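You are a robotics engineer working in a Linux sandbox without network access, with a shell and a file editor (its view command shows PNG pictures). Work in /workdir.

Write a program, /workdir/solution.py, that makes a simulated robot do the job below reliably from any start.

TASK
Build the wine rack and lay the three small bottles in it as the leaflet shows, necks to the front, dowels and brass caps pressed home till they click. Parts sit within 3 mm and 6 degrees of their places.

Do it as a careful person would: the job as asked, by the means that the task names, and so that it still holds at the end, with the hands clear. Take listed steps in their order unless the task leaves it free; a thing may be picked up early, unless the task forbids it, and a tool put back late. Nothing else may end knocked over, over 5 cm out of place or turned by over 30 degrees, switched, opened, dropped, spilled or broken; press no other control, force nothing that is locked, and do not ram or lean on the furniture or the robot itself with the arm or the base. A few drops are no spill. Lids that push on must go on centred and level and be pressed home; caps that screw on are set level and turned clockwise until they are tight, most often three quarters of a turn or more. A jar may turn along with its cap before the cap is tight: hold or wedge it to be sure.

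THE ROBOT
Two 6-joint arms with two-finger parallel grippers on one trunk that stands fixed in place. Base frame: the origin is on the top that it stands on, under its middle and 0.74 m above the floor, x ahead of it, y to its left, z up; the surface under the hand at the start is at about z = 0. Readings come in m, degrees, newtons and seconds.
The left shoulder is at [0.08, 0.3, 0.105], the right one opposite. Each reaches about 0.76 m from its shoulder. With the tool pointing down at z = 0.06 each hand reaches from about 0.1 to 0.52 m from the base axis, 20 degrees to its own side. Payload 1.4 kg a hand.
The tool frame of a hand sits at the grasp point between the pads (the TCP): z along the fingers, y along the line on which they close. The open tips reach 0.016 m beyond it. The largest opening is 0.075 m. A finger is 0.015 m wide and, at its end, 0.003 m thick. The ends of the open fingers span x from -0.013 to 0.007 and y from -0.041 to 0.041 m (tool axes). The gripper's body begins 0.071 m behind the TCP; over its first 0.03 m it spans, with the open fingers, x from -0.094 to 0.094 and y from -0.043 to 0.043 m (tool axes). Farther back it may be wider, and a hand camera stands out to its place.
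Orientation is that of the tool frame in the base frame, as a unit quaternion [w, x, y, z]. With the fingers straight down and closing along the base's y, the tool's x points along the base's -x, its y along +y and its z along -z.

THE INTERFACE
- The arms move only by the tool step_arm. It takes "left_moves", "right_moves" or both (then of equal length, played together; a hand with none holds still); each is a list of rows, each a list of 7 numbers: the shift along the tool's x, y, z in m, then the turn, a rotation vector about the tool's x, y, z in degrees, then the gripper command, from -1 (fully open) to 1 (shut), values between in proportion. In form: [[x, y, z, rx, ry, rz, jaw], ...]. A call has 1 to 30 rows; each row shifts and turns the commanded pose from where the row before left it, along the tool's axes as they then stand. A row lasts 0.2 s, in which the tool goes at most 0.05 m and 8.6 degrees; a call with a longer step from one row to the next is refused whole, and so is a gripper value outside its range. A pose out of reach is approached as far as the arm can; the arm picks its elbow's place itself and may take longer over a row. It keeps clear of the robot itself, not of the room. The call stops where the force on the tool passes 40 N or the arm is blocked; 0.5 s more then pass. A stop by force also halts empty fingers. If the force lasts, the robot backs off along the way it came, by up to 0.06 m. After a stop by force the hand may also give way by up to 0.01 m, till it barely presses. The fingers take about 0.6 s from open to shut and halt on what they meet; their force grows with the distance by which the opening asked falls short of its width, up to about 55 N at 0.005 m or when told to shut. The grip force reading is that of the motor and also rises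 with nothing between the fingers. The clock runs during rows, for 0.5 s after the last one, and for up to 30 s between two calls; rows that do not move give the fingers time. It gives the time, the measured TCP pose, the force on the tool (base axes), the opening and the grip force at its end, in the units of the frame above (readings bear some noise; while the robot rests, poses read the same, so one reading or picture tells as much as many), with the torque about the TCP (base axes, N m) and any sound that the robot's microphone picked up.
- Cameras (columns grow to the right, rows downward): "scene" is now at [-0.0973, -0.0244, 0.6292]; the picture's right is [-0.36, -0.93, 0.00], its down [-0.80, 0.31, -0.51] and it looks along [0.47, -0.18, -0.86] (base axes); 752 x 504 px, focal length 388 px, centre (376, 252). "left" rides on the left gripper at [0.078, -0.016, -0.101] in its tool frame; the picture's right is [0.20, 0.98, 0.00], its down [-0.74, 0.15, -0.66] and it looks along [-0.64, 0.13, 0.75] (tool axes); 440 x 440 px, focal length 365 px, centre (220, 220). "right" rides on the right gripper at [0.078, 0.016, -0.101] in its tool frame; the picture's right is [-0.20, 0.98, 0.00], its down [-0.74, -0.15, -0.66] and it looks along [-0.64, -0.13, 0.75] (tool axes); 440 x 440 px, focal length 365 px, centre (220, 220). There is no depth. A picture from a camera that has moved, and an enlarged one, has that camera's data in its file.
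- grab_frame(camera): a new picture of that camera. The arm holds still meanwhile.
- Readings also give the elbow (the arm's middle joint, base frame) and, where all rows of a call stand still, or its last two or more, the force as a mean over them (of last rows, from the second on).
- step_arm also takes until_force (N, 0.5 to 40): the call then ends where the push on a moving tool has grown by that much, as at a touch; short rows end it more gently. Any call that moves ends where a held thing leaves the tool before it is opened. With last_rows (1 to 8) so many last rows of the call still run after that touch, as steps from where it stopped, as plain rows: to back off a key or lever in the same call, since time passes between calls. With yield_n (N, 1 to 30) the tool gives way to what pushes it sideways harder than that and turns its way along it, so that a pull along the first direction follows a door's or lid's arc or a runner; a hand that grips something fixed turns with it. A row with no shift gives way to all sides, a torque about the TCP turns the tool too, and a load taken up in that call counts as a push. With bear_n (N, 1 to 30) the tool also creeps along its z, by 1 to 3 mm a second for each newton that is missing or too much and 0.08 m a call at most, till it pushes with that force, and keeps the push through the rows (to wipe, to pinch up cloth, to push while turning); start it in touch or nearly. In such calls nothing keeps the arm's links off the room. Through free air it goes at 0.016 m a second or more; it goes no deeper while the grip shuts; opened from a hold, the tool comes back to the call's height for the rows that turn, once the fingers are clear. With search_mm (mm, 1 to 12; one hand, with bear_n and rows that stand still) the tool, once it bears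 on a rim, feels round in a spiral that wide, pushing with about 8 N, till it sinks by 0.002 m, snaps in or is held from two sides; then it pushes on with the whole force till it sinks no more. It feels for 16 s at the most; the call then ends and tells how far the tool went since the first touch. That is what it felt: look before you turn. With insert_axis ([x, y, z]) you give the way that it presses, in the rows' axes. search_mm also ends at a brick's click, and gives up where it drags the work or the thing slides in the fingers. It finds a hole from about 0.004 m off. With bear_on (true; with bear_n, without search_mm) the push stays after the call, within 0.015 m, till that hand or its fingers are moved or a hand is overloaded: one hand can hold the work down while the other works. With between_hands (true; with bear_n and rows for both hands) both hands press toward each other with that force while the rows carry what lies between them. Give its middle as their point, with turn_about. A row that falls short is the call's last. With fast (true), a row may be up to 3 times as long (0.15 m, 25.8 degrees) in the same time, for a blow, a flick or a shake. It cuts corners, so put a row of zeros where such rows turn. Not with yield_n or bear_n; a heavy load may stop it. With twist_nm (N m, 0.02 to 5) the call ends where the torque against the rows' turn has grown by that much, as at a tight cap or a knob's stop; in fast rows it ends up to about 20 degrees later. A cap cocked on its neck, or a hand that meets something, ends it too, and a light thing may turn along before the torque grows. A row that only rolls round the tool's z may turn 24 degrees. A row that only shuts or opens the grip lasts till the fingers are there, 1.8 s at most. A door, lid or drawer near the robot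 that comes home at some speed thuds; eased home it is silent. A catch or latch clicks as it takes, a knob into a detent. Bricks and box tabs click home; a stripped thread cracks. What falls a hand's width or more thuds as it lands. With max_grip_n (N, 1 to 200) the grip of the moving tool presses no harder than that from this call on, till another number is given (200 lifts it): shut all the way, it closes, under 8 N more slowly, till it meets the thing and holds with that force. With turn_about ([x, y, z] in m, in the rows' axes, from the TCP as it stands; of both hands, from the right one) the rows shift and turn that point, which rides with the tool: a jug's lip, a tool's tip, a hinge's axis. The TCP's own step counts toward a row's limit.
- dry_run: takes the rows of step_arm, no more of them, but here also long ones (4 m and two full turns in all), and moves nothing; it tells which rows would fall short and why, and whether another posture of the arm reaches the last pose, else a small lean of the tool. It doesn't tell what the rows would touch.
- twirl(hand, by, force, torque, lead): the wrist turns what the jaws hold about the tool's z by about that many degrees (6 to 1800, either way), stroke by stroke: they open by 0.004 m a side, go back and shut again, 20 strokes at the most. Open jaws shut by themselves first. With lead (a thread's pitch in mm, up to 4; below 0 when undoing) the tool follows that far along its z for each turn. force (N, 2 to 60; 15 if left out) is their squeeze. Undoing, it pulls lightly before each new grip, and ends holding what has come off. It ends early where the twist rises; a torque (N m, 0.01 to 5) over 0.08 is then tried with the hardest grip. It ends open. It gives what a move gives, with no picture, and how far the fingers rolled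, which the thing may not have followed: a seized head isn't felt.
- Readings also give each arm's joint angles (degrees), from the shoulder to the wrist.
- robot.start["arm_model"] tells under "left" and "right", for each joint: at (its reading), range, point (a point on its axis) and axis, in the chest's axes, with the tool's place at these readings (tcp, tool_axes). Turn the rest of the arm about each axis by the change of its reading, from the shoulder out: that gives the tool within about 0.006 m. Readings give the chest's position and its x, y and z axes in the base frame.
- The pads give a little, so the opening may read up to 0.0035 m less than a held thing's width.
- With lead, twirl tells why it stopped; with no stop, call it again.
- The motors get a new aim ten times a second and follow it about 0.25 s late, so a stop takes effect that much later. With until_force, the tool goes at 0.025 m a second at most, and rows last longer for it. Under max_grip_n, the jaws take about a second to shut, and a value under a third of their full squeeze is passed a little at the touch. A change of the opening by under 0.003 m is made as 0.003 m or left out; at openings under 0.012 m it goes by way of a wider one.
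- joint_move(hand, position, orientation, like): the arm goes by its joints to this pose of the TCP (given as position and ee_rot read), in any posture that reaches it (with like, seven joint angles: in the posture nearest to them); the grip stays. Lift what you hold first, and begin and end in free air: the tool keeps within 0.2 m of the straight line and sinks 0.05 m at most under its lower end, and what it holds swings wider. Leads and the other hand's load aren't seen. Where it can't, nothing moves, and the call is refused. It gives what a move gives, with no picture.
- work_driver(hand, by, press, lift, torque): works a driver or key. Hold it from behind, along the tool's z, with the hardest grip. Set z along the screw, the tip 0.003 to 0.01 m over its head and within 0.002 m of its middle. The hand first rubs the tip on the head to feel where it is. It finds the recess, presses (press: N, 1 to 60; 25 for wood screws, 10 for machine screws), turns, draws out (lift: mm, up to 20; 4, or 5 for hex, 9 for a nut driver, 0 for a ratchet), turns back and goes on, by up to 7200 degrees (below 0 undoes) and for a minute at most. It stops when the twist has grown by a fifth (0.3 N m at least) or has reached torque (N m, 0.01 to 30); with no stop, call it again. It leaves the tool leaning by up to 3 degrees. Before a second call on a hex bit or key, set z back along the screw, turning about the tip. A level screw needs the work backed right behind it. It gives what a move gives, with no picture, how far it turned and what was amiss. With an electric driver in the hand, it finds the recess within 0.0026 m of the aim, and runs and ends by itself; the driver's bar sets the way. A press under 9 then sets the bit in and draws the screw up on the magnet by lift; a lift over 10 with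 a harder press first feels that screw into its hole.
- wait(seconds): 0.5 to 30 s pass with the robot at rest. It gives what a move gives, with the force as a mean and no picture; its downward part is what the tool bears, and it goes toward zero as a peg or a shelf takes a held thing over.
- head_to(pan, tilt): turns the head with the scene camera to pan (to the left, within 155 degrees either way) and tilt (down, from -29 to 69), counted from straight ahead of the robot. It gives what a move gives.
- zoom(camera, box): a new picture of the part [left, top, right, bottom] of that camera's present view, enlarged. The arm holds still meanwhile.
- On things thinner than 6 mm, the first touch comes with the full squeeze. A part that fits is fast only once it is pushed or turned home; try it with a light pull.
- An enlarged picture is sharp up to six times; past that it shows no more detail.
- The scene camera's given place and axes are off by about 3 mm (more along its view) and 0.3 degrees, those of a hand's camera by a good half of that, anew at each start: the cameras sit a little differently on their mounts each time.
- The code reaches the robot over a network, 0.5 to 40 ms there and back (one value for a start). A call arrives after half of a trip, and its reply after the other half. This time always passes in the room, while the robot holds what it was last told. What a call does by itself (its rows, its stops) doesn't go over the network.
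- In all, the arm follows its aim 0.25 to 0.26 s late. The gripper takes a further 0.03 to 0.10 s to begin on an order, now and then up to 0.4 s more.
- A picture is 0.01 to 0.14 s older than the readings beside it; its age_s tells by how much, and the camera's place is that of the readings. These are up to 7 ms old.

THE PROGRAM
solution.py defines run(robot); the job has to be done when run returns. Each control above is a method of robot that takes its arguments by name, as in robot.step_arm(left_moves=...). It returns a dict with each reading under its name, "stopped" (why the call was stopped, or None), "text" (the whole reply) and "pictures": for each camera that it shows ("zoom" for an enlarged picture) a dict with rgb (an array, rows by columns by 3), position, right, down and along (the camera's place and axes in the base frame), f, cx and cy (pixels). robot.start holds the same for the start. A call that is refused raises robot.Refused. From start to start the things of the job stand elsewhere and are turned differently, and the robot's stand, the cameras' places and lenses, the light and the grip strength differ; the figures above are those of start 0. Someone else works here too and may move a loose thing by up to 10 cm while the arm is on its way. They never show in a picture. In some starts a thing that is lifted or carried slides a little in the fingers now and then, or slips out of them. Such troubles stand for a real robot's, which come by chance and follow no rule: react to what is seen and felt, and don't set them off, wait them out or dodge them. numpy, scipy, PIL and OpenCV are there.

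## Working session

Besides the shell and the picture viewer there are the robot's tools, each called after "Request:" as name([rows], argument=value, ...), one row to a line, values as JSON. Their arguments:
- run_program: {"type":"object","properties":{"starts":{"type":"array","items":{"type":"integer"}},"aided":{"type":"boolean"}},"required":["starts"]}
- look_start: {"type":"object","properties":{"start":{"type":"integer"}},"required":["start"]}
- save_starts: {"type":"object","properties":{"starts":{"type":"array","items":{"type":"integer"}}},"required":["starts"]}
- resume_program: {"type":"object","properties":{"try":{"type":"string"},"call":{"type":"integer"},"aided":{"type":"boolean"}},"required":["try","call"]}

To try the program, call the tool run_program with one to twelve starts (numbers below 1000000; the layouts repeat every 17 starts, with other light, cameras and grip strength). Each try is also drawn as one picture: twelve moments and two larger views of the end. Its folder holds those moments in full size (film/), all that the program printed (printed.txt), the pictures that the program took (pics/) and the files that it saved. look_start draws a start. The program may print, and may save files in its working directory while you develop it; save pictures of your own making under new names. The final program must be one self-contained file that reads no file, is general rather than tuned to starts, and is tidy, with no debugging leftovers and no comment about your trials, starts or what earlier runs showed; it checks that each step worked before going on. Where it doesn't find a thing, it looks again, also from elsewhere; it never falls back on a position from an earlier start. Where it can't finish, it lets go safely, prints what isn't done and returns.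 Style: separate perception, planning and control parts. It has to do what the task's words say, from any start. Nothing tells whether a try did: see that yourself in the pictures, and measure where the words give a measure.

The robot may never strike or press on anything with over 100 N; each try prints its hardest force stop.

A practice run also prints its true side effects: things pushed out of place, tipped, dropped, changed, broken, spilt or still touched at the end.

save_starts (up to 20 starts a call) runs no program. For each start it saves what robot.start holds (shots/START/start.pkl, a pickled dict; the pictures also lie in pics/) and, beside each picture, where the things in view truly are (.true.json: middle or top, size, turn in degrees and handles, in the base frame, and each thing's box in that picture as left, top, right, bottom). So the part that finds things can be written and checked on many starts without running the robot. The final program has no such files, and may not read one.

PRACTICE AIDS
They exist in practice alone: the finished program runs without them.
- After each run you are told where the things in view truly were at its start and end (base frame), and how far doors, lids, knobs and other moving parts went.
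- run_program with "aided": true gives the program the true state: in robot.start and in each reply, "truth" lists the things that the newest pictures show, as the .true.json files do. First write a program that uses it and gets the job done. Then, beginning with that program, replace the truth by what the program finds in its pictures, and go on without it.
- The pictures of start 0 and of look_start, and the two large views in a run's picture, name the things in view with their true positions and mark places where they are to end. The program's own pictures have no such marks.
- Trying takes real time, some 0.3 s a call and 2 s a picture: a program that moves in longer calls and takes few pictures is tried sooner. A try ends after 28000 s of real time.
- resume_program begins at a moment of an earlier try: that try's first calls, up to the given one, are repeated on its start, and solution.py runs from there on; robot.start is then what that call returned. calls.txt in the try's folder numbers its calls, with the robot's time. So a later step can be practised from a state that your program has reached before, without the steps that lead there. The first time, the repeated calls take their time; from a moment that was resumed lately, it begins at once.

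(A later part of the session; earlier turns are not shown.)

View /workdir/pics/all0.png

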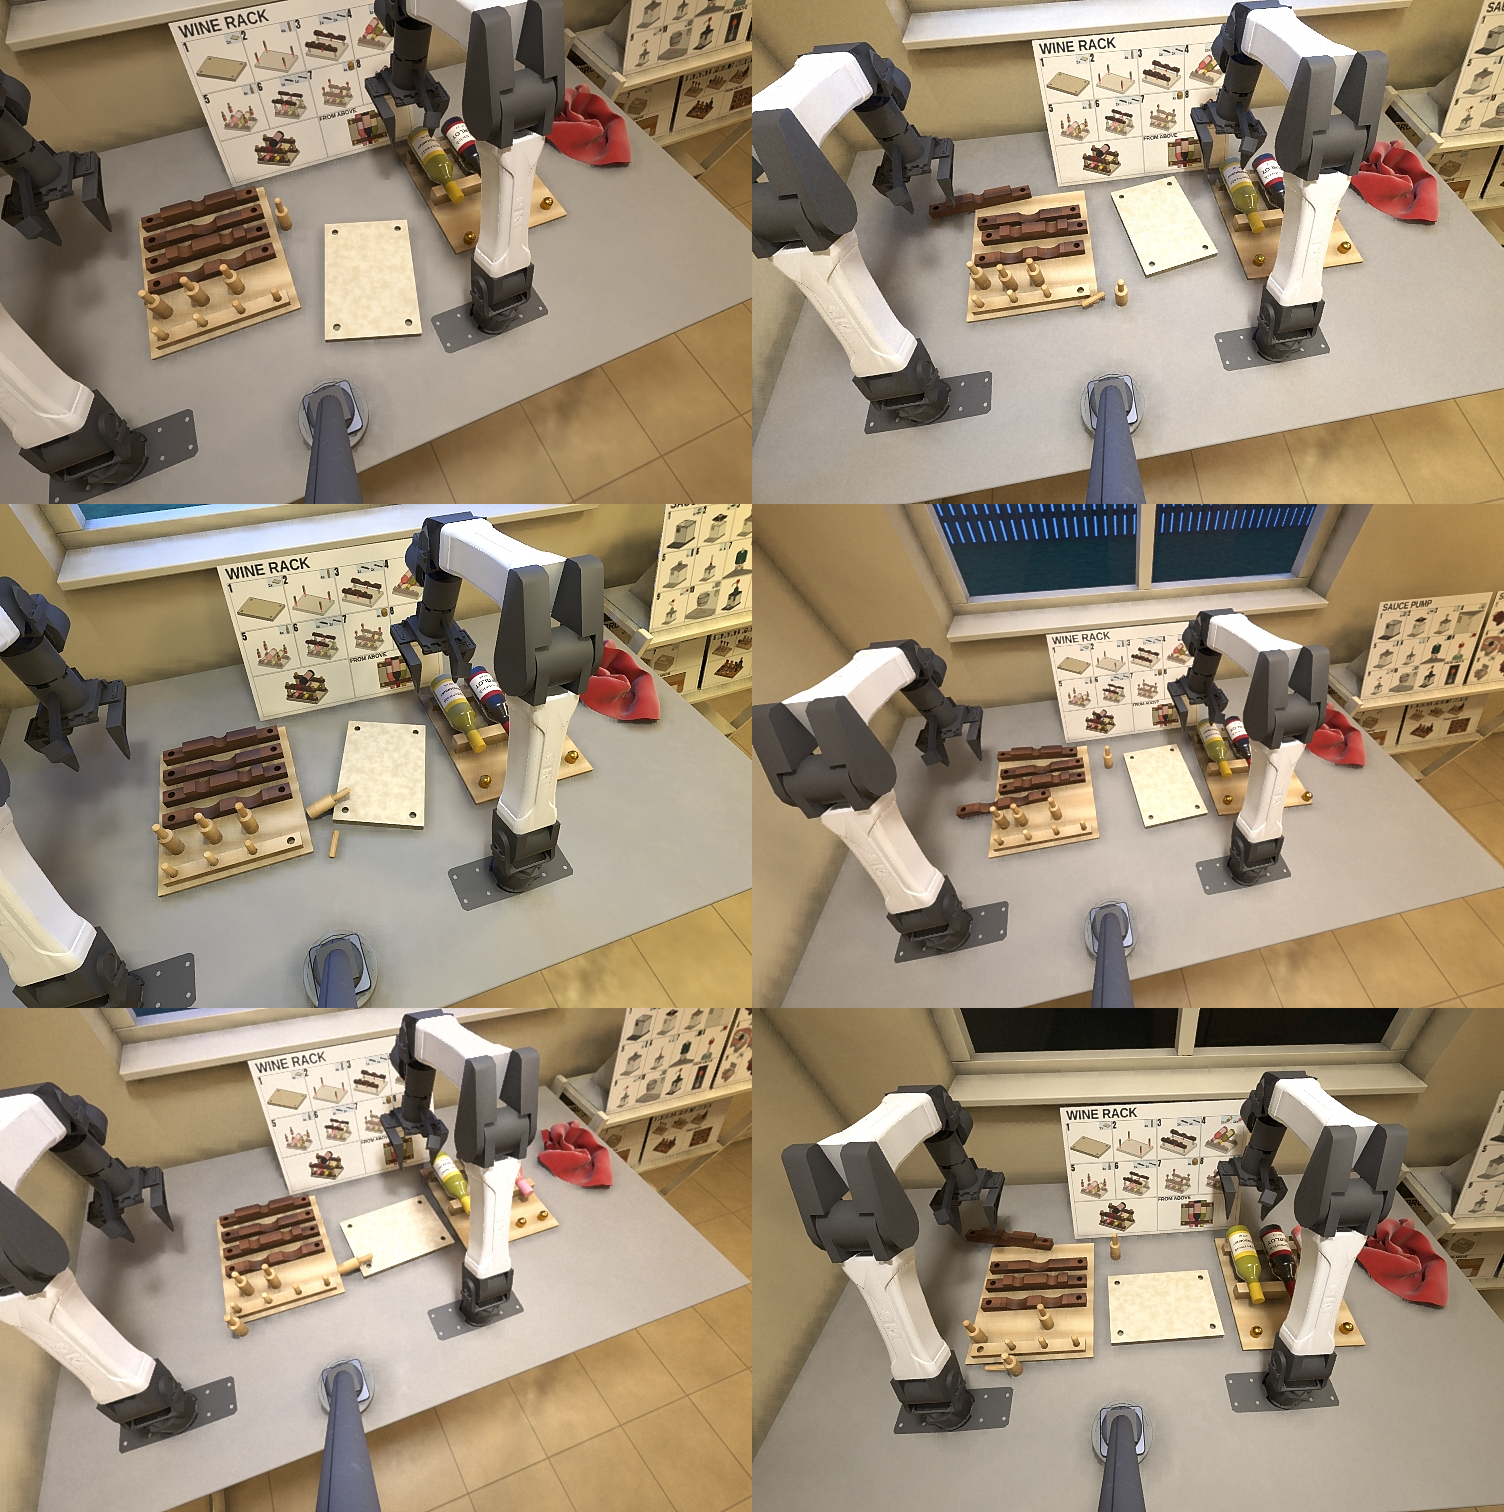

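View /workdir/pics/all1.png

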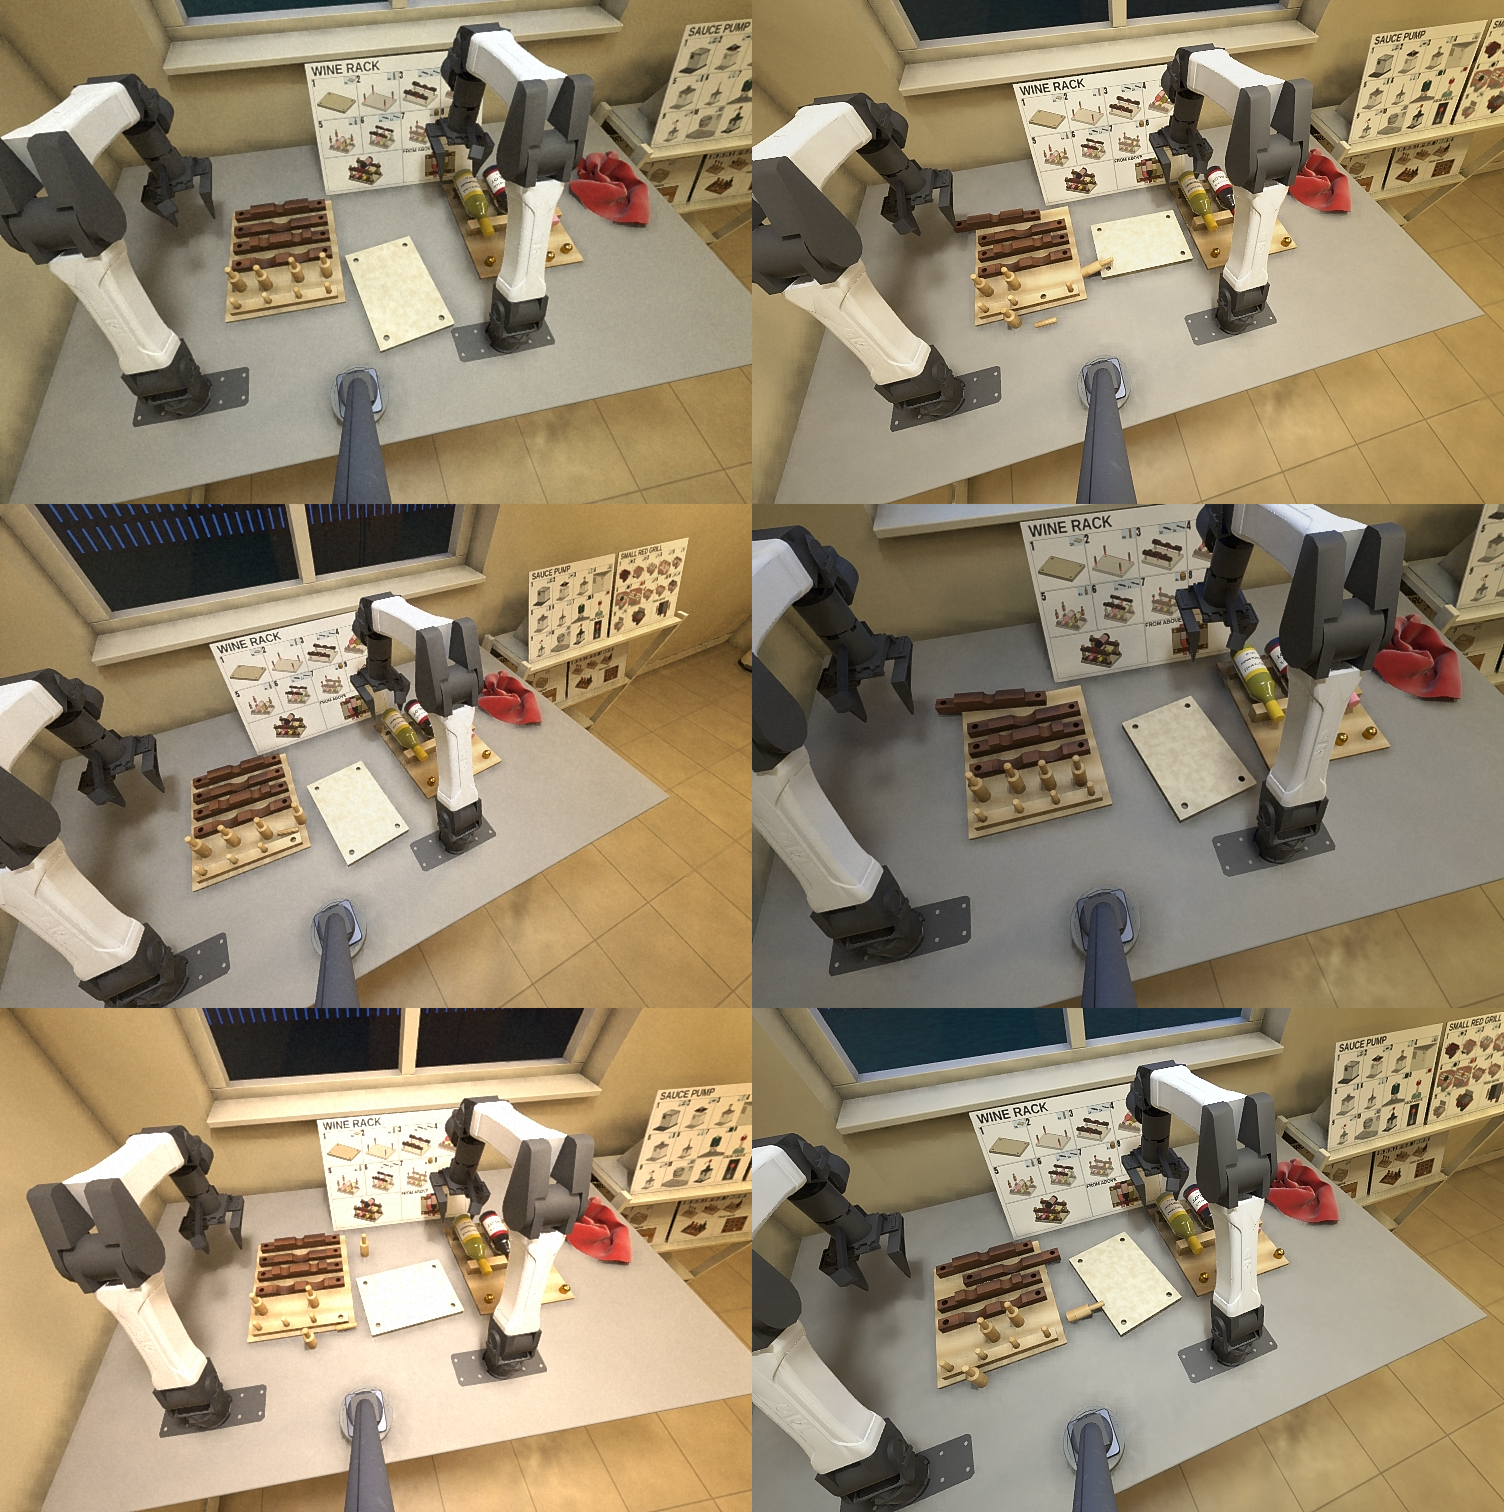

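View /workdir/pics/all2.png

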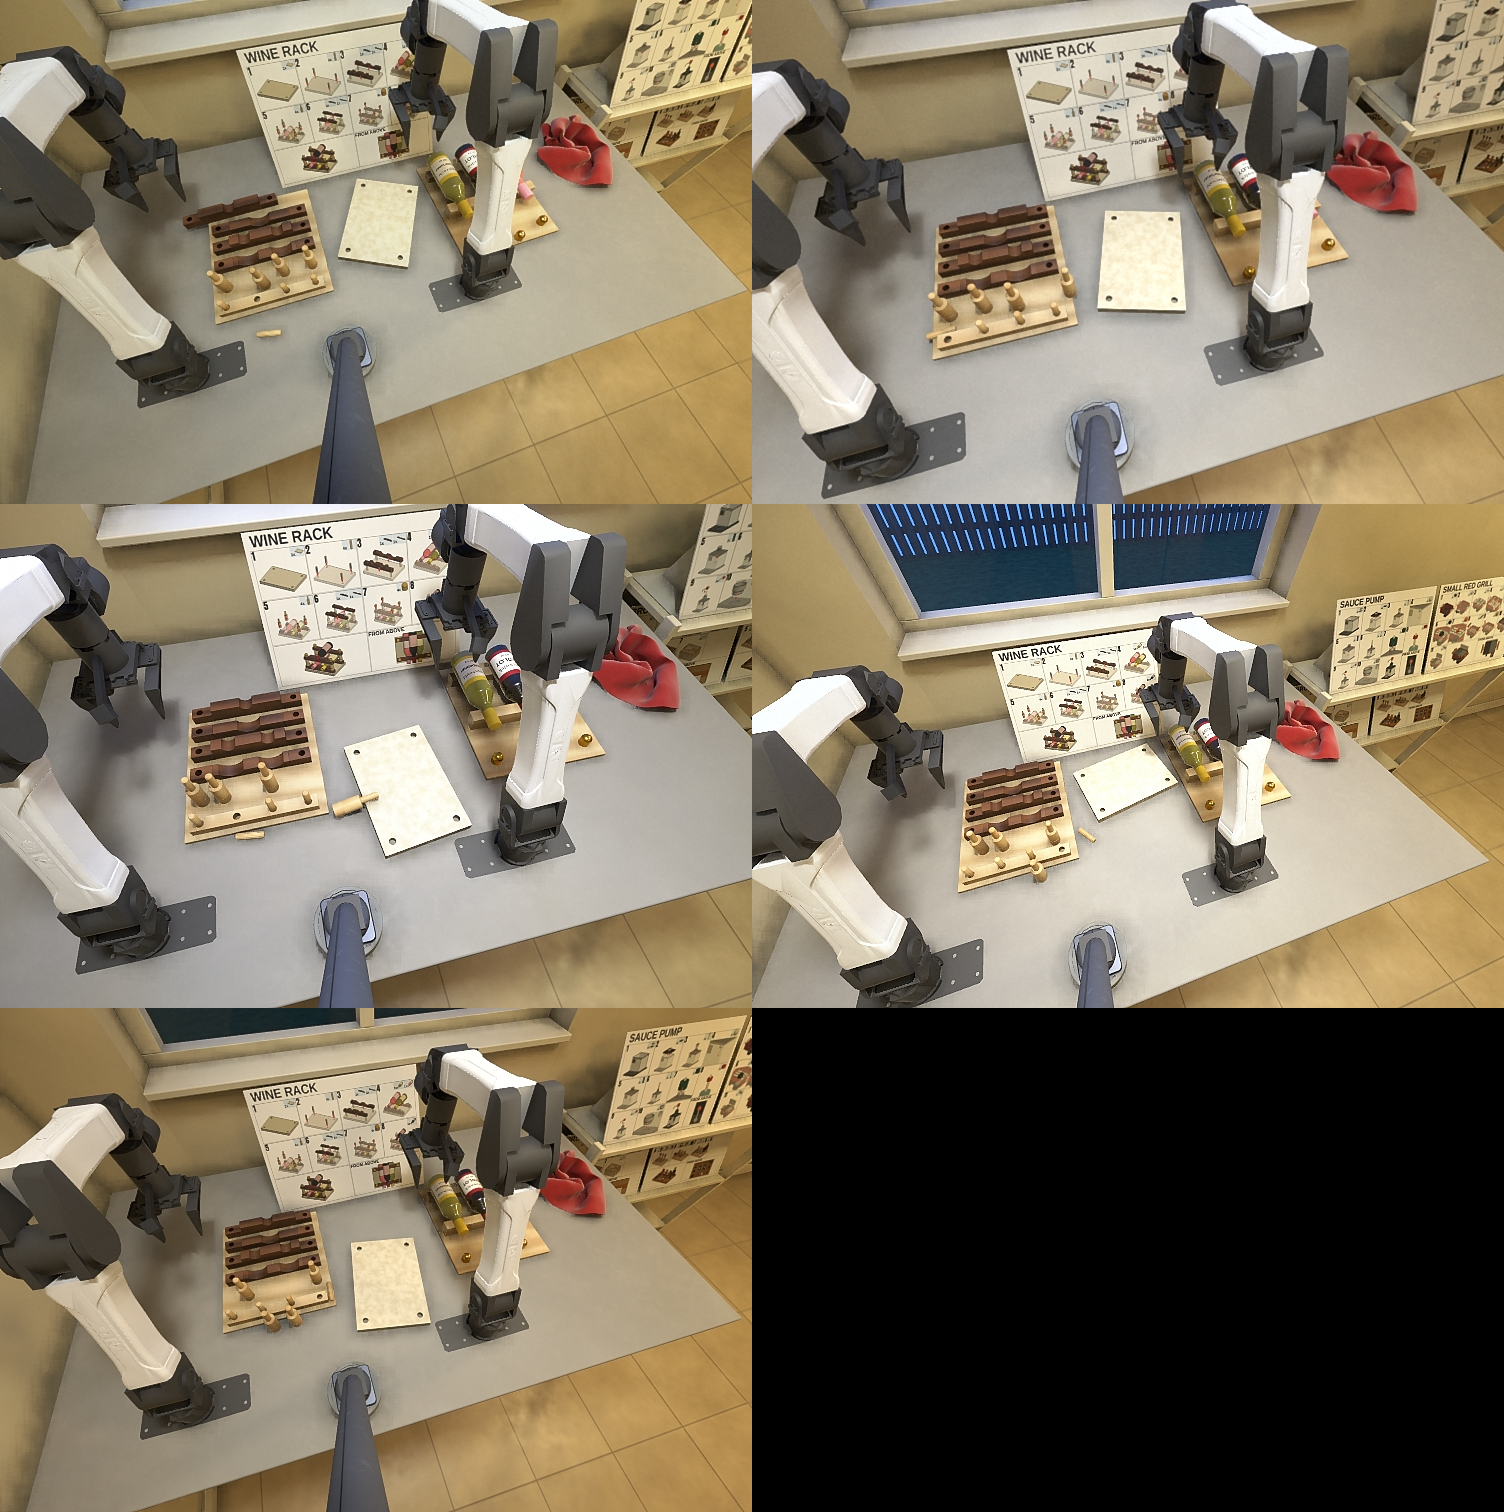

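```bash
cd /workdir; tail -n +120 layouts.txt | sed -e "s/\[0.012, 0.012, 0.048\]//; s/\[0.024, 0.024, 0.083\]//; s/\[0.22, 0.024, 0.0.*\]//; s/\[0.052, 0.052, 0.19\]//; s/'right.*'f'/f/" | awk '/==/{printf "\n%s\n",$0;next}{printf "%s;",$0}' | tr -s ' '
```

```text
== start 7 {'position': [-0.093, -0.018, 0.6314], f: 288.7, 'cx': 376.0, 'cy': 252.0, 'age_s': 0.017}
 beech dowel [0.158, 0.099, 0.006] 2.0 90 ; beech dowel [0.212, 0.032, 0.035] -90.0 0 ; beech dowel [0.212, 0.156, 0.035] -90.0 0 ; beech dowel [0.212, 0.218, 0.035] -90.0 0 ; brass post cap [0.223, -0.332, 0.02] -90.0 0 [0.021, 0.021, 0.022] ; limestone plinth [0.307, -0.161, 0.008] -91.0 0 [0.23, 0.16, 0.016] ; one bottle back rail [0.409, 0.125, 0.019] -90.0 0 ; one bottle neck rail [0.465, 0.188, 0.025] 87.0 0 ; rack post [0.175, 0.163, 0.042] 69.0 0 ; rack post [0.257, -0.04, 0.027] -179.0 66 ; rack post [0.263, 0.156, 0.051] -90.0 0 ; rack post [0.263, 0.218, 0.051] -90.0 0 ; small chardonnay bottle [0.375, -0.345, 0.043] -90.0 90 ; small merlot bottle [0.375, -0.425, 0.043] -90.0 90 ; two bottle back rail [0.313, 0.125, 0.019] -90.0 0 ; two bottle neck rail [0.361, 0.125, 0.025] -90.0 0 ;
== start 8 {'position': [-0.092, -0.0318, 0.6383], f: 284.1, 'cx': 376.0, 'cy': 252.0, 'age_s': 0.109}
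 beech dowel [0.208, 0.095, 0.035] -92.0 0 ; beech dowel [0.211, 0.157, 0.035] -92.0 0 ; beech dowel [0.213, 0.219, 0.035] -92.0 0 ; beech dowel [0.235, 0.04, 0.015] -46.0 90 ; brass post cap [0.21, -0.33, 0.02] -86.0 0 [0.021, 0.021, 0.022] ; limestone plinth [0.228, -0.125, 0.008] -174.0 0 [0.23, 0.16, 0.016] ; one bottle back rail [0.406, 0.118, 0.019] -92.0 0 ; one bottle neck rail [0.454, 0.116, 0.025] -92.0 0 ; rack post [0.248, 0.084, 0.051] -89.0 0 ; rack post [0.25, 0.004, 0.051] 80.0 0 ; rack post [0.262, 0.155, 0.051] -92.0 0 ; rack post [0.264, 0.217, 0.051] -92.0 0 ; small chardonnay bottle [0.362, -0.334, 0.043] -86.0 90 ; small merlot bottle [0.367, -0.413, 0.043] -86.0 90 ; two bottle back rail [0.31, 0.122, 0.019] -92.0 0 ; two bottle neck rail [0.358, 0.12, 0.025] -92.0 0 ;
== start 9 {'position': [-0.0935, -0.0159, 0.6303], f: 382.1, 'cx': 376.0, 'cy': 252.0, 'age_s': 0.134}
 beech dowel [0.207, 0.168, 0.035] -88.0 0 ; beech dowel [0.209, 0.106, 0.035] -88.0 0 ; beech dowel [0.211, 0.044, 0.035] -88.0 0 ; brass post cap [0.218, -0.507, 0.02] -90.0 0 [0.021, 0.021, 0.022] ; limestone plinth [0.261, -0.209, 0.008] 13.0 0 [0.23, 0.16, 0.016] ; one bottle back rail [0.407, 0.08, 0.019] -88.0 0 ; one bottle neck rail [0.467, 0.142, 0.025] -98.0 0 ; rack post [0.248, -0.004, 0.051] 106.0 0 ; rack post [0.253, 0.052, 0.051] 87.0 0 ; rack post [0.258, 0.169, 0.051] -88.0 0 ; rack post [0.26, 0.107, 0.051] -88.0 0 ; small chardonnay bottle [0.37, -0.396, 0.043] -90.0 90 ; small merlot bottle [0.369, -0.476, 0.043] -90.0 90 ; small rose bottle [0.369, -0.556, 0.043] -90.0 90 ; two bottle back rail [0.311, 0.078, 0.019] -88.0 0 ; two bottle neck rail [0.359, 0.079, 0.025] -88.0 0 ;
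== start 10 {'position': [-0.087, -0.0111, 0.6369], f: 284.7, 'cx': 376.0, 'cy': 252.0, 'age_s': 0.042}
 beech dowel [0.192, 0.021, 0.015] -178.0 90 ; beech dowel [0.212, 0.094, 0.035] -90.0 0 ; beech dowel [0.212, 0.156, 0.035] -90.0 0 ; beech dowel [0.212, 0.218, 0.035] -90.0 0 ; brass post cap [0.207, -0.333, 0.02] -88.0 0 [0.021, 0.021, 0.022] ; limestone plinth [0.253, -0.139, 0.008] 97.0 0 [0.23, 0.16, 0.016] ; one bottle back rail [0.409, 0.125, 0.019] -90.0 0 ; one bottle neck rail [0.457, 0.125, 0.025] -90.0 0 ; rack post [0.165, 0.103, 0.042] 75.0 0 ; rack post [0.263, 0.094, 0.051] -90.0 0 ; rack post [0.263, 0.218, 0.051] -90.0 0 ; rack post [0.406, -0.05, 0.042] 145.0 0 ; small chardonnay bottle [0.36, -0.342, 0.043] -88.0 90 ; small merlot bottle [0.362, -0.422, 0.043] -88.0 90 ; two bottle back rail [0.313, 0.125, 0.019] -90.0 0 ; two bottle neck rail [0.361, 0.125, 0.025] -90.0 0 ;
== start 11 {'position': [-0.0917, -0.0266, 0.6362], f: 319.0, 'cx': 376.0, 'cy': 252.0, 'age_s': 0.039}
 beech dowel [0.212, 0.032, 0.035] -90.0 0 ; beech dowel [0.212, 0.094, 0.035] -90.0 0 ; beech dowel [0.212, 0.156, 0.035] -90.0 0 ; beech dowel [0.212, 0.218, 0.035] -90.0 0 ; brass post cap [0.223, -0.332, 0.02] -90.0 0 [0.021, 0.021, 0.022] ; limestone plinth [0.292, -0.16, 0.008] -168.0 0 [0.23, 0.16, 0.016] ; one bottle back rail [0.41, 0.07, 0.019] -90.0 0 ; one bottle neck rail [0.457, 0.125, 0.025] -90.0 0 ; rack post [0.176, 0.172, 0.042] 124.0 0 ; rack post [0.241, -0.057, 0.017] 0.0 82 ; rack post [0.254, 0.136, 0.051] 95.0 0 ; rack post [0.269, 0.084, 0.051] 115.0 0 ; small chardonnay bottle [0.375, -0.345, 0.043] -90.0 90 ; small merlot bottle [0.375, -0.425, 0.043] -90.0 90 ; two bottle back rail [0.313, 0.125, 0.019] -90.0 0 ; two bottle neck rail [0.361, 0.125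, 0.025] -90.0 0 ;
== start 12 {'position': [-0.0996, -0.0188, 0.6253], f: 299.1, 'cx': 376.0, 'cy': 252.0, 'age_s': 0.133}
 beech dowel [0.09, 0.148, 0.006] 168.0 90 ; beech dowel [0.162, 0.094, 0.035] -90.0 0 ; beech dowel [0.162, 0.218, 0.035] -90.0 0 ; brass post cap [0.137, -0.446, 0.02] 133.0 0 [0.021, 0.021, 0.022] ; limestone plinth [0.279, -0.15, 0.008] -27.0 0 [0.23, 0.16, 0.016] ; one bottle back rail [0.359, 0.125, 0.019] -90.0 0 ; one bottle neck rail [0.409, 0.188, 0.025] 92.0 0 ; rack post [0.195, 0.139, 0.051] -104.0 0 ; rack post [0.213, 0.032, 0.051] -90.0 0 ; rack post [0.213, 0.094, 0.051] -90.0 0 ; rack post [0.213, 0.218, 0.051] -90.0 0 ; small chardonnay bottle [0.305, -0.341, 0.043] -88.0 90 ; small merlot bottle [0.307, -0.421, 0.043] -88.0 90 ; small rose bottle [0.31, -0.501, 0.043] -88.0 90 ; two bottle back rail [0.263, 0.125, 0.019] -90.0 0 ; two bottle neck rail [0.311, 0.125, 0.025] -90.0 0 ;
== start 13 {'position': [-0.0915, -0.0181, 0.6332], f: 372.5, 'cx': 376.0, 'cy': 252.0, 'age_s': 0.1}
 beech dowel [0.212, 0.094, 0.035] -90.0 0 ; beech dowel [0.212, 0.156, 0.035] -90.0 0 ; beech dowel [0.232, 0.232, 0.015] 5.0 90 ; brass post cap [0.204, -0.336, 0.02] -71.0 0 [0.021, 0.021, 0.022] ; limestone plinth [0.295, -0.149, 0.008] 163.0 0 [0.23, 0.16, 0.016] ; one bottle back rail [0.409, 0.125, 0.019] -90.0 0 ; one bottle neck rail [0.457, 0.125, 0.025] -90.0 0 ; rack post [0.25, 0.098, 0.051] 153.0 0 ; rack post [0.255, 0.002, 0.051] 43.0 0 ; rack post [0.263, 0.156, 0.051] -90.0 0 ; rack post [0.263, 0.218, 0.051] -90.0 0 ; small chardonnay bottle [0.375, -0.345, 0.043] -90.0 90 ; small merlot bottle [0.375, -0.425, 0.043] -90.0 90 ; small rose bottle [0.375, -0.505, 0.043] -90.0 90 ; two bottle back rail [0.313, 0.125, 0.019] -90.0 0 ;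 two bottle neck rail [0.361, 0.125, 0.025] -90.0 0 ;
== start 14 {'position': [-0.0927, -0.0157, 0.6313], f: 376.8, 'cx': 376.0, 'cy': 252.0, 'age_s': 0.047}
 beech dowel [0.18, 0.14, 0.006] 176.0 90 ; beech dowel [0.212, 0.032, 0.035] -90.0 0 ; beech dowel [0.212, 0.094, 0.035] -90.0 0 ; beech dowel [0.212, 0.218, 0.035] -90.0 0 ; brass post cap [0.223, -0.332, 0.02] -90.0 0 [0.021, 0.021, 0.022] ; limestone plinth [0.212, -0.144, 0.008] 7.0 0 [0.23, 0.16, 0.016] ; one bottle back rail [0.409, 0.125, 0.019] -90.0 0 ; one bottle neck rail [0.457, 0.125, 0.025] -90.0 0 ; rack post [0.193, -0.051, 0.019] -173.0 79 ; rack post [0.261, 0.18, 0.051] -98.0 0 ; rack post [0.263, 0.094, 0.051] -90.0 0 ; rack post [0.263, 0.218, 0.051] -90.0 0 ; small chardonnay bottle [0.375, -0.345, 0.043] -90.0 90 ; small merlot bottle [0.375, -0.425, 0.043] -90.0 90 ; two bottle back rail [0.313, 0.125, 0.019] -90.0 0 ; two bottle neck rail [0.361, 0.125, 0.025] -90.0 0 ;
== start 15 {'position': [-0.0853, -0.0233, 0.6429], f: 295.1, 'cx': 376.0, 'cy': 252.0, 'age_s': 0.015}
 beech dowel [0.212, 0.094, 0.035] -90.0 0 ; beech dowel [0.212, 0.156, 0.035] -90.0 0 ; beech dowel [0.212, 0.218, 0.035] -90.0 0 ; beech dowel [0.239, -0.027, 0.006] 126.0 90 ; brass post cap [0.223, -0.332, 0.02] -90.0 0 [0.021, 0.021, 0.022] ; limestone plinth [0.365, -0.157, 0.008] 102.0 0 [0.23, 0.16, 0.016] ; one bottle back rail [0.409, 0.125, 0.019] -90.0 0 ; one bottle neck rail [0.457, 0.125, 0.025] -90.0 0 ; rack post [0.175, 0.084, 0.042] -72.0 0 ; rack post [0.245, 0.045, 0.051] -53.0 0 ; rack post [0.263, 0.156, 0.051] -90.0 0 ; rack post [0.268, 0.199, 0.051] 33.0 0 ; small chardonnay bottle [0.375, -0.345, 0.043] -90.0 90 ; small merlot bottle [0.375, -0.425, 0.043] -90.0 90 ; two bottle back rail [0.313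, 0.125, 0.019] -90.0 0 ; two bottle neck rail [0.361, 0.125, 0.025] -90.0 0 ;
== start 16 {'position': [-0.0933, -0.0182, 0.6312], f: 297.3, 'cx': 376.0, 'cy': 252.0, 'age_s': 0.042}
 beech dowel [0.212, 0.094, 0.035] -90.0 0 ; beech dowel [0.212, 0.156, 0.035] -90.0 0 ; beech dowel [0.212, 0.218, 0.035] -90.0 0 ; beech dowel [0.224, 0.007, 0.015] 63.0 90 ; brass post cap [0.223, -0.332, 0.02] -90.0 0 [0.021, 0.021, 0.022] ; limestone plinth [0.218, -0.129, 0.008] 171.0 0 [0.23, 0.16, 0.016] ; one bottle back rail [0.409, 0.125, 0.019] -90.0 0 ; one bottle neck rail [0.457, 0.125, 0.025] -90.0 0 ; rack post [0.176, 0.093, 0.042] 36.0 0 ; rack post [0.177, 0.14, 0.042] 111.0 0 ; rack post [0.263, 0.032, 0.051] -90.0 0 ; rack post [0.263, 0.189, 0.051] 73.0 0 ; small chardonnay bottle [0.375, -0.345, 0.043] -90.0 90 ; small merlot bottle [0.375, -0.425, 0.043] -90.0 90 ; two bottle back rail [0.313, 0.125, 0.019] -90.0 0 ; two bottle neck rail [0.361, 0.125, 0.025] -90.0 0 ;
```

```bash
cd /workdir; cat > solution.py <<'EOF'
import numpy as np, pickle
def proj(p, X):
    d = np.array(X) - np.array(p['position'])
    z = d @ np.array(p['along'])
    return p['cx'] + p['f'] * (d @ np.array(p['right'])) / z, p['cy'] + p['f'] * (d @ np.array(p['down'])) / z
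def run(robot):
    print(robot.start.keys())
    print(robot.start.get('truth'))
    # swing both arms outward
    r = robot.step_arm(left_moves=[[0,0,-0.04,0,0,0,-1]]*3+[[0.04,0.03,0,0,0,0,-1]]*6, right_moves=[[0,0,-0.04,0,0,0,-1]]*3+[[0.04,-0.045,0,0,0,0,-1]]*6)
    print(r['text']); print(r.keys(), r['pictures'].keys())
    r = robot.head_to(pan=-15, tilt=45)
    print(r['text']); print(r.keys(), r['pictures'].keys())
    r = robot.grab_frame(camera='scene')
    p = r['pictures']['scene']
    print(r['text'])
    for X,h in [((0.56,-0.12,0.13),130),((0.56,-0.05,0.18),63),((0.56,-0.2,0.18),63),((0.53,-0.05,0.05),63),((0.53,-0.22,0.05),63),((0.22,0.12,0.02),63),((0.38,0.12,0.02),63),((0.35,-0.42,0.02),80),((0.2,-0.42,0.02),63),((0.2,-0.13,0.02),90)]:
        u,v = proj(p,X)
        r = robot.zoom(camera='scene', box=[int(u-h),int(v-h*2/3),int(u+h),int(v+h*2/3)])
        z = r['pictures']['zoom']
        print(z['rgb'].shape, {k:v for k,v in z.items() if k!='rgb'})
    print(r['text'])
EOF
```

```text
(no output)
```

Request:
run_program(starts=[0], aided=true)

```text
start 0: the program crashed; ended at 0 s after 1 calls; force stops 0; side effects: none; picture: runs/002_start0/film.png
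truly, at the start (base frame, m): limestone plinth middle [0.203, -0.131, 0.008], turned -17.0 degrees; rack post middle [0.263, 0.218, 0.051], turned -90.0 degrees; rack post middle [0.263, 0.156, 0.051], turned -90.0 degrees; rack post middle [0.263, 0.094, 0.051], turned -90.0 degrees; rack post middle [0.371, -0.019, 0.042], turned 98.0 degrees; two bottle back rail middle [0.313, 0.125, 0.019], turned -90.0 degrees; two bottle neck rail middle [0.361, 0.125, 0.025], turned -90.0 degrees; one bottle back rail middle [0.409, 0.125, 0.019], turned -90.0 degrees; one bottle neck rail middle [0.457, 0.125, 0.025], turned -90.0 degrees; small merlot bottle middle [0.375, -0.425, 0.043], turned -90.0 degrees; small chardonnay bottle middle [0.375, -0.345, 0.043], turned -90.0 degrees; beech dowel middle [0.212, 0.218, 0.035], turned -90.0 degrees; brass post cap middle [0.206, -0.335, 0.02], turned -15.0 degrees; beech dowel middle [0.212, 0.156, 0.035], turned -90.0 degrees; beech dowel middle [0.212, 0.094, 0.035], turned -90.0 degrees; beech dowel middle [0.212, 0.032, 0.035], turned -90.0 degrees
truly, at the end (base frame, m): limestone plinth middle [0.203, -0.131, 0.008], turned -17.0 degrees; rack post middle [0.263, 0.218, 0.051], turned -90.0 degrees; rack post middle [0.263, 0.156, 0.051], turned -90.0 degrees; rack post middle [0.263, 0.094, 0.051], turned -90.0 degrees; rack post middle [0.371, -0.019, 0.042], turned 98.0 degrees; two bottle back rail middle [0.313, 0.125, 0.019], turned -90.0 degrees; two bottle neck rail middle [0.361, 0.125, 0.025], turned -90.0 degrees; one bottle back rail middle [0.409, 0.125, 0.019], turned -90.0 degrees; one bottle neck rail middle [0.457, 0.125, 0.025], turned -90.0 degrees; small merlot bottle middle [0.375, -0.425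, 0.043], turned -90.0 degrees; small chardonnay bottle middle [0.375, -0.345, 0.043], turned -90.0 degrees; beech dowel middle [0.212, 0.218, 0.035], turned -90.0 degrees; brass post cap middle [0.206, -0.335, 0.02], turned -15.0 degrees; beech dowel middle [0.212, 0.156, 0.035], turned -90.0 degrees; beech dowel middle [0.212, 0.094, 0.035], turned -90.0 degrees; beech dowel middle [0.212, 0.032, 0.035], turned -90.0 degrees
top_z': [0.009, 0.092]}, {'name': 'rack post', 'centre': [0.371, -0.019, 0.042], 'size': [0.024, 0.024, 0.083], 'yaw': 98.0, 'tilt': 0, 'foot_top_z': [0.0, 0.083]}, {'name': 'two bottle back rail', 'centre': [0.313, 0.125, 0.019], 'size': [0.22, 0.024, 0.02], 'yaw': -90.0, 'tilt': 0, 'foot_top_z': [0.009, 0.029]}, {'name': 'two bottle neck rail', 'centre': [0.361, 0.125, 0.025], 'size': [0.22, 0.024, 0.032], 'yaw': -90.0, 'tilt': 0, 'foot_top_z': [0.009, 0.041]}, {'name': 'one bottle back rail', 'centre': [0.409, 0.125, 0.019], 'size': [0.22, 0.024, 0.02], 'yaw': -90.0, 'tilt': 0, 'foot_top_z': [0.009, 0.029]}, {'name': 'one bottle neck rail', 'centre': [0.457, 0.125, 0.025], 'size': [0.22, 0.024, 0.032], 'yaw': -90.0, 'tilt': 0, 'foot_top_z': [0.009, 0.041]}, {'name': 'small merlot bottle', 'centre': [0.375, -0.425, 0.043], 'size': [0.052, 0.052, 0.19], 'yaw': -90.0, 'tilt': 90, 'foot_top_z': [0.017, 0.069]}, {'name': 'small chardonnay bottle', 'centre': [0.375, -0.345, 0.043], 'size': [0.052, 0.052, 0.19], 'yaw': -90.0, 'tilt': 90, 'foot_top_z': [0.017, 0.069]}, {'name': 'beech dowel', 'centre': [0.212, 0.218, 0.035], 'size': [0.012, 0.012, 0.048], 'yaw': -90.0, 'tilt': 0, 'foot_top_z': [0.011, 0.059]}, {'name': 'brass post cap', 'centre': [0.206, -0.335, 0.02], 'size': [0.021, 0.021, 0.022], 'yaw': -15.0, 'tilt': 0, 'foot_top_z': [0.009, 0.031]},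 {'name': 'beech dowel', 'centre': [0.212, 0.156, 0.035], 'size': [0.012, 0.012, 0.048], 'yaw': -90.0, 'tilt': 0, 'foot_top_z': [0.011, 0.059]}, {'name': 'beech dowel', 'centre': [0.212, 0.094, 0.035], 'size': [0.012, 0.012, 0.048], 'yaw': -90.0, 'tilt': 0, 'foot_top_z': [0.011, 0.059]}, {'name': 'beech dowel', 'centre': [0.212, 0.032, 0.035], 'size': [0.012, 0.012, 0.048], 'yaw': -90.0, 'tilt': 0, 'foot_top_z': [0.011, 0.059]}]
Traceback (most recent call last):
  File "solution.py", line 10, in run
    r = robot.step_arm(left_moves=[[0,0,-0.04,0,0,0,-1]]*3+[[0.04,0.03,0,0,0,0,-1]]*6, right_moves=[[0,0,-0.04,0,0,0,-1]]*3+[[0.04,-0.045,0,0,0,0,-1]]*6)
Refused: row 4 steps farther than a row can; nothing moved
```

```bash
cd /workdir; sed -i 's/\[\[0.04,0.03,0,0,0,0,-1\]\]\*6/[[0.03,0.03,0,0,0,0,-1]]*6/; s/\[\[0.04,-0.045,0,0,0,0,-1\]\]\*6/[[0.03,-0.035,0,0,0,0,-1]]*6/; /robot.start.get/d' solution.py
```

```text
(no output)
```

Request:
run_program(starts=[0], aided=true)

```text
start 0: the program ran to its end; ended at 2 s after 13 calls; force stops 0; side effects: none; picture: runs/003_start0/film.png
truly, at the start (base frame, m): limestone plinth middle [0.203, -0.131, 0.008], turned -17.0 degrees; rack post middle [0.263, 0.218, 0.051], turned -90.0 degrees; rack post middle [0.263, 0.156, 0.051], turned -90.0 degrees; rack post middle [0.263, 0.094, 0.051], turned -90.0 degrees; rack post middle [0.371, -0.019, 0.042], turned 98.0 degrees; two bottle back rail middle [0.313, 0.125, 0.019], turned -90.0 degrees; two bottle neck rail middle [0.361, 0.125, 0.025], turned -90.0 degrees; one bottle back rail middle [0.409, 0.125, 0.019], turned -90.0 degrees; one bottle neck rail middle [0.457, 0.125, 0.025], turned -90.0 degrees; small merlot bottle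 middle [0.375, -0.425, 0.043], turned -90.0 degrees; small chardonnay bottle middle [0.375, -0.345, 0.043], turned -90.0 degrees; beech dowel middle [0.212, 0.218, 0.035], turned -90.0 degrees; brass post cap middle [0.206, -0.335, 0.02], turned -15.0 degrees; beech dowel middle [0.212, 0.156, 0.035], turned -90.0 degrees; beech dowel middle [0.212, 0.094, 0.035], turned -90.0 degrees; beech dowel middle [0.212, 0.032, 0.035], turned -90.0 degrees
truly, at the end (base frame, m): limestone plinth middle [0.203, -0.131, 0.008], turned -17.0 degrees; rack post middle [0.263, 0.218, 0.051], turned -90.0 degrees; rack post middle [0.263, 0.156, 0.051], turned -90.0 degrees; rack post middle [0.263, 0.094, 0.051], turned -90.0 degrees; rack post middle [0.371, -0.019, 0.042], turned 98.0 degrees; two bottle back rail middle [0.313, 0.125, 0.019], turned -90.0 degrees; two bottle neck rail middle [0.361, 0.125, 0.025], turned -90.0 degrees; one bottle back rail middle [0.409, 0.125, 0.019], turned -90.0 degrees; one bottle neck rail middle [0.457, 0.125, 0.025], turned -90.0 degrees; small merlot bottle middle [0.375, -0.425, 0.043], turned -90.0 degrees; small chardonnay bottle middle [0.375, -0.345, 0.043], turned -90.0 degrees; beech dowel middle [0.212, 0.218, 0.035], turned -90.0 degrees; brass post cap middle [0.206, -0.335, 0.02], turned -15.0 degrees; beech dowel middle [0.212, 0.156, 0.035], turned -90.0 degrees; beech dowel middle [0.212, 0.094, 0.035], turned -90.0 degrees; beech dowel middle [0.212, 0.032, 0.035], turned -90.0 degrees
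rray([-0.2598, -0.9657,  0.    ]), 'down': array([-0.6839,  0.184 , -0.706 ]), 'along': array([ 0.6818, -0.1835, -0.7082]), 'f': 1122.1, 'cx': 474.3, 'cy': 377.8, 'age_s': 0.025}
(504, 752, 3) {'position': array([-0.0815, -0.0211,  0.6479]), 'right': array([-0.2598, -0.9657,  0.    ]), 'down': array([-0.6839,  0.184 , -0.706 ]), 'along': array([ 0.6818, -0.1835, -0.7082]), 'f': 2315.5, 'cx': 793.8, 'cy': 592.2, 'age_s': 0.045}
(504, 752, 3) {'position': array([-0.0815, -0.0211,  0.6479]), 'right': array([-0.2598, -0.9657,  0.    ]), 'down': array([-0.6838,  0.184 , -0.706 ]), 'along': array([ 0.6818, -0.1835, -0.7082]), 'f': 2315.5, 'cx': 364.1, 'cy': 663.8, 'age_s': 0.031}
(504, 752, 3) {'position': array([-0.0815, -0.0211,  0.6479]), 'right': array([-0.2598, -0.9657,  0.    ]), 'down': array([-0.6838,  0.184 , -0.7061]), 'along': array([ 0.6818, -0.1835, -0.7082]), 'f': 2315.5, 'cx': 740.1, 'cy': 258.0, 'age_s': 0.041}
(504, 752, 3) {'position': array([-0.0815, -0.0211,  0.6479]), 'right': array([-0.2598, -0.9657,  0.    ]), 'down': array([-0.6838,  0.184 , -0.7061]), 'along': array([ 0.6818, -0.1835, -0.7082]), 'f': 2315.5, 'cx': 292.4, 'cy': 341.5, 'age_s': 0.028}
(504, 752, 3) {'position': array([-0.0815, -0.0211,  0.6479]), 'right': array([-0.2598, -0.9657,  0.    ]), 'down': array([-0.6838,  0.184 , -0.7061]), 'along': array([ 0.6818, -0.1835, -0.7082]), 'f': 2315.5, 'cx': 1175.7, 'cy': -720.8, 'age_s': 0.038}
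(504, 752, 3) {'position': array([-0.0815, -0.0211,  0.6479]), 'right': array([-0.2598, -0.9657,  0.    ]), 'down': array([-0.6838,  0.184 , -0.7061]), 'along': array([ 0.6818, -0.1835, -0.7081]), 'f': 2315.5, 'cx': 1187.7, 'cy': -231.4, 'age_s': 0.025}
(504, 752, 3) {'position': array([-0.0815, -0.0211,  0.6479]), 'right': array([-0.2598, -0.9657,  0.    ]), 'down': array([-0.6838,  0.184 , -0.7061]), 'along': array([ 0.6818, -0.1835, -0.7081]), 'f': 1823.4, 'cx': -235.0, 'cy': 85.2, 'age_s': 0.035}
(504, 752, 3) {'position': array([-0.0815, -0.0211,  0.6479]), 'right': array([-0.2598, -0.9657,  0.    ]), 'down': array([-0.6838,  0.184 , -0.7061]), 'along': array([ 0.6818, -0.1835, -0.7081]), 'f': 2315.5, 'cx': -638.6, 'cy': -321.0, 'age_s': 0.021}
(504, 752, 3) {'position': array([-0.0815, -0.0211,  0.6479]), 'right': array([-0.2598, -0.9657,  0.    ]), 'down': array([-0.6838,  0.184 , -0.7061]), 'along': array([ 0.6818, -0.1834, -0.7081]), 'f': 1620.8, 'cx': 300.8, 'cy': -316.2, 'age_s': 0.041}
4.18 times; it has an f, cx and cy of its own
```

```bash
cd /workdir; ls runs/003_start0 runs/003_start0/pics; cat runs/003_start0/calls.txt | cut -c1-200; cut -c1-400 runs/003_start0/printed.txt | grep -v "^(504" | head -80
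```

```text
runs/003_start0:
calls.txt
film
film.png
pics
printed.txt
solution.py

runs/003_start0/pics:
000_left.json
000_left.png
000_right.json
000_right.png
000_scene.json
000_scene.png
003_scene.json
003_scene.png
004_zoom.json
004_zoom.png
005_zoom.json
005_zoom.png
006_zoom.json
006_zoom.png
007_zoom.json
007_zoom.png
008_zoom.json
008_zoom.png
009_zoom.json
009_zoom.png
010_zoom.json
010_zoom.png
011_zoom.json
011_zoom.png
012_zoom.json
012_zoom.png
013_zoom.json
013_zoom.png
1 0.7 s step_arm
2 1.9 s head_to
3 1.9 s grab_frame
4 1.9 s zoom
5 1.9 s zoom
6 2.0 s zoom
7 2.0 s zoom
8 2.0 s zoom
9 2.0 s zoom
10 2.0 s zoom
11 2.0 s zoom
12 2.1 s zoom
13 2.1 s zoom
dict_keys(['stopped', 'text', 't', 'left_position', 'left_ee_rot', 'left_force', 'left_wrist_torque', 'left_finger_gap', 'left_grip_force', 'left_joint angles', 'left_elbow', 'right_position', 'right_ee_rot', 'right_force', 'right_wrist_torque', 'right_finger_gap', 'right_grip_force', 'right_joint angles', 'right_elbow', 'chest position', 'chest axes', 'head pan, tilt', 'truth', 'pictures', 'arm_m
t: 0.7
left_position: [0.4036, 0.2926, 0.1517]
left_ee_rot: [0.017, -0.002, 1.0, -0.008]
left_force: [-4.6, -0.5, -3.3]
left_wrist_torque: [0.02, -0.09, 0.02]
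left_finger_gap: 0.0751
left_grip_force: 0.1
left_joint angles: [0.7, 25.2, 0.0, 67.3, 85.6, 89.2, 1.0]
left_elbow: [0.1919, 0.298, 0.3439]
right_position: [0.4025, -0.2933, 0.1487]
right_ee_rot: [0.006, 0.003, 1.0, 0.006]
right_force: [-6.6, 0.1, -3.5]
right_wrist_torque: [0.0, -0.1, 0.03]
right_finger_gap: 0.0751
right_grip_force: 0.1
right_joint angles: [0.7, 26.0, 0.0, 67.0, 86.3, 89.3, 1.0]
right_elbow: [0.1959, -0.298, 0.3422]
right hand out of reach, approached as far as the arm can: row 1 (row 1: joint 4 at its end (1 is at the shoulder); short by 0.014 m and 0.0 degrees)
left joints allow a turn about the tool's z of: [0.0, 0.0]
right joints allow a turn about the tool's z of: [120.0, -120.0]
chest position: [0.0, -0.0001, 0.105]
chest axes: [[1.0, 0.0, 0.0], [0.0, 1.0, 0.0], [0.0, 0.0, 1.0]]
head pan, tilt: [-21.3, 59.5]
dict_keys(['stopped', 'text', 't', 'left_position', 'left_ee_rot', 'left_force', 'left_wrist_torque', 'left_finger_gap', 'left_grip_force', 'left_joint angles', 'left_elbow', 'right_position', 'right_ee_rot', 'right_force', 'right_wrist_torque', 'right_finger_gap', 'right_grip_force', 'right_joint angles', 'right_elbow', 'right hand out of reach, approached as far as the arm can', "left joints all
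t: 1.9
left_position: [0.397, 0.2922, 0.1525]
left_ee_rot: [0.002, -0.003, 1.0, -0.007]
left_force: [-5.8, 0.0, -3.1]
left_wrist_torque: [-0.02, -0.06, -0.03]
left_finger_gap: 0.0751
left_grip_force: 0.0
left_joint angles: [0.8, 25.2, 0.0, 67.3, 87.2, 89.2, 1.1]
left_elbow: [0.1919, 0.298, 0.3439]
right_position: [0.3988, -0.2935, 0.1495]
right_ee_rot: [-0.001, 0.003, 1.0, 0.006]
right_force: [-3.8, 0.5, -1.9]
right_wrist_torque: [0.03, -0.03, -0.03]
right_finger_gap: 0.0751
right_grip_force: 0.0
right_joint angles: [0.7, 25.9, 0.0, 67.0, 87.2, 89.3, 1.0]
right_elbow: [0.195, -0.2981, 0.3422]
chest position: [0.0, -0.0001, 0.105]
chest axes: [[1.0, 0.0, 0.0], [0.0, 1.0, 0.0], [0.0, 0.0, 1.0]]
head pan, tilt: [-15.1, 45.1]
dict_keys(['stopped', 'text', 't', 'left_position', 'left_ee_rot', 'left_force', 'left_wrist_torque', 'left_finger_gap', 'left_grip_force', 'left_joint angles', 'left_elbow', 'right_position', 'right_ee_rot', 'right_force', 'right_wrist_torque', 'right_finger_gap', 'right_grip_force', 'right_joint angles', 'right_elbow', 'chest position', 'chest axes', 'head pan, tilt', 'truth', 'pictures']) dict_
taken
4.18 times; it has an f, cx and cy of its own
```

View /workdir/runs/003_start0/pics/004_zoom.png

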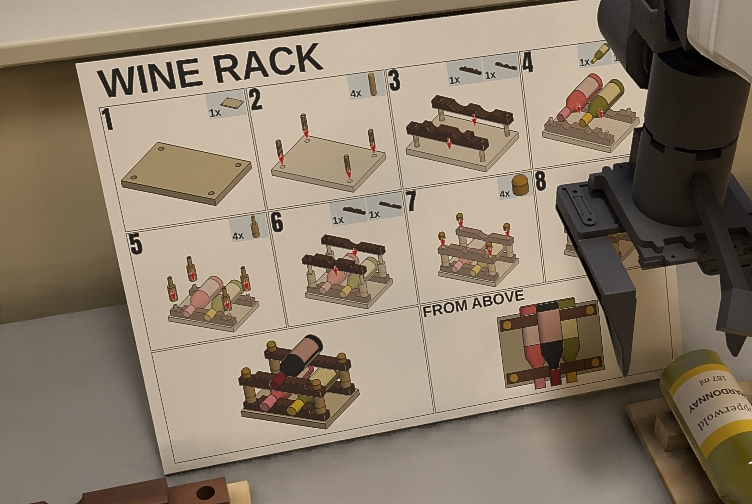

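```bash
cd /workdir; cat > /workdir/mont.py <<'EOF'
import sys
from PIL import Image
out=sys.argv[1]; cols=int(sys.argv[2]); sc=float(sys.argv[3]); fs=sys.argv[4:]
ims=[Image.open(f).convert('RGB') for f in fs]
ims=[i.resize((int(i.width*sc),int(i.height*sc)),Image.LANCZOS) for i in ims]
w=max(i.width for i in ims);h=max(i.height for i in ims)
W=Image.new('RGB',(w*cols,h*((len(ims)+cols-1)//cols)))
for k,i in enumerate(ims): W.paste(i,(w*(k%cols),h*(k//cols)))
W.save(out)
EOF
python3 mont.py pics/m.png 2 1 runs/003_start0/pics/00{5,6,7,8}_zoom.png; python3 mont.py pics/m2.png 2 1 runs/003_start0/pics/0{09,10,11,13}_zoom.png
```

```text
(no output)
```

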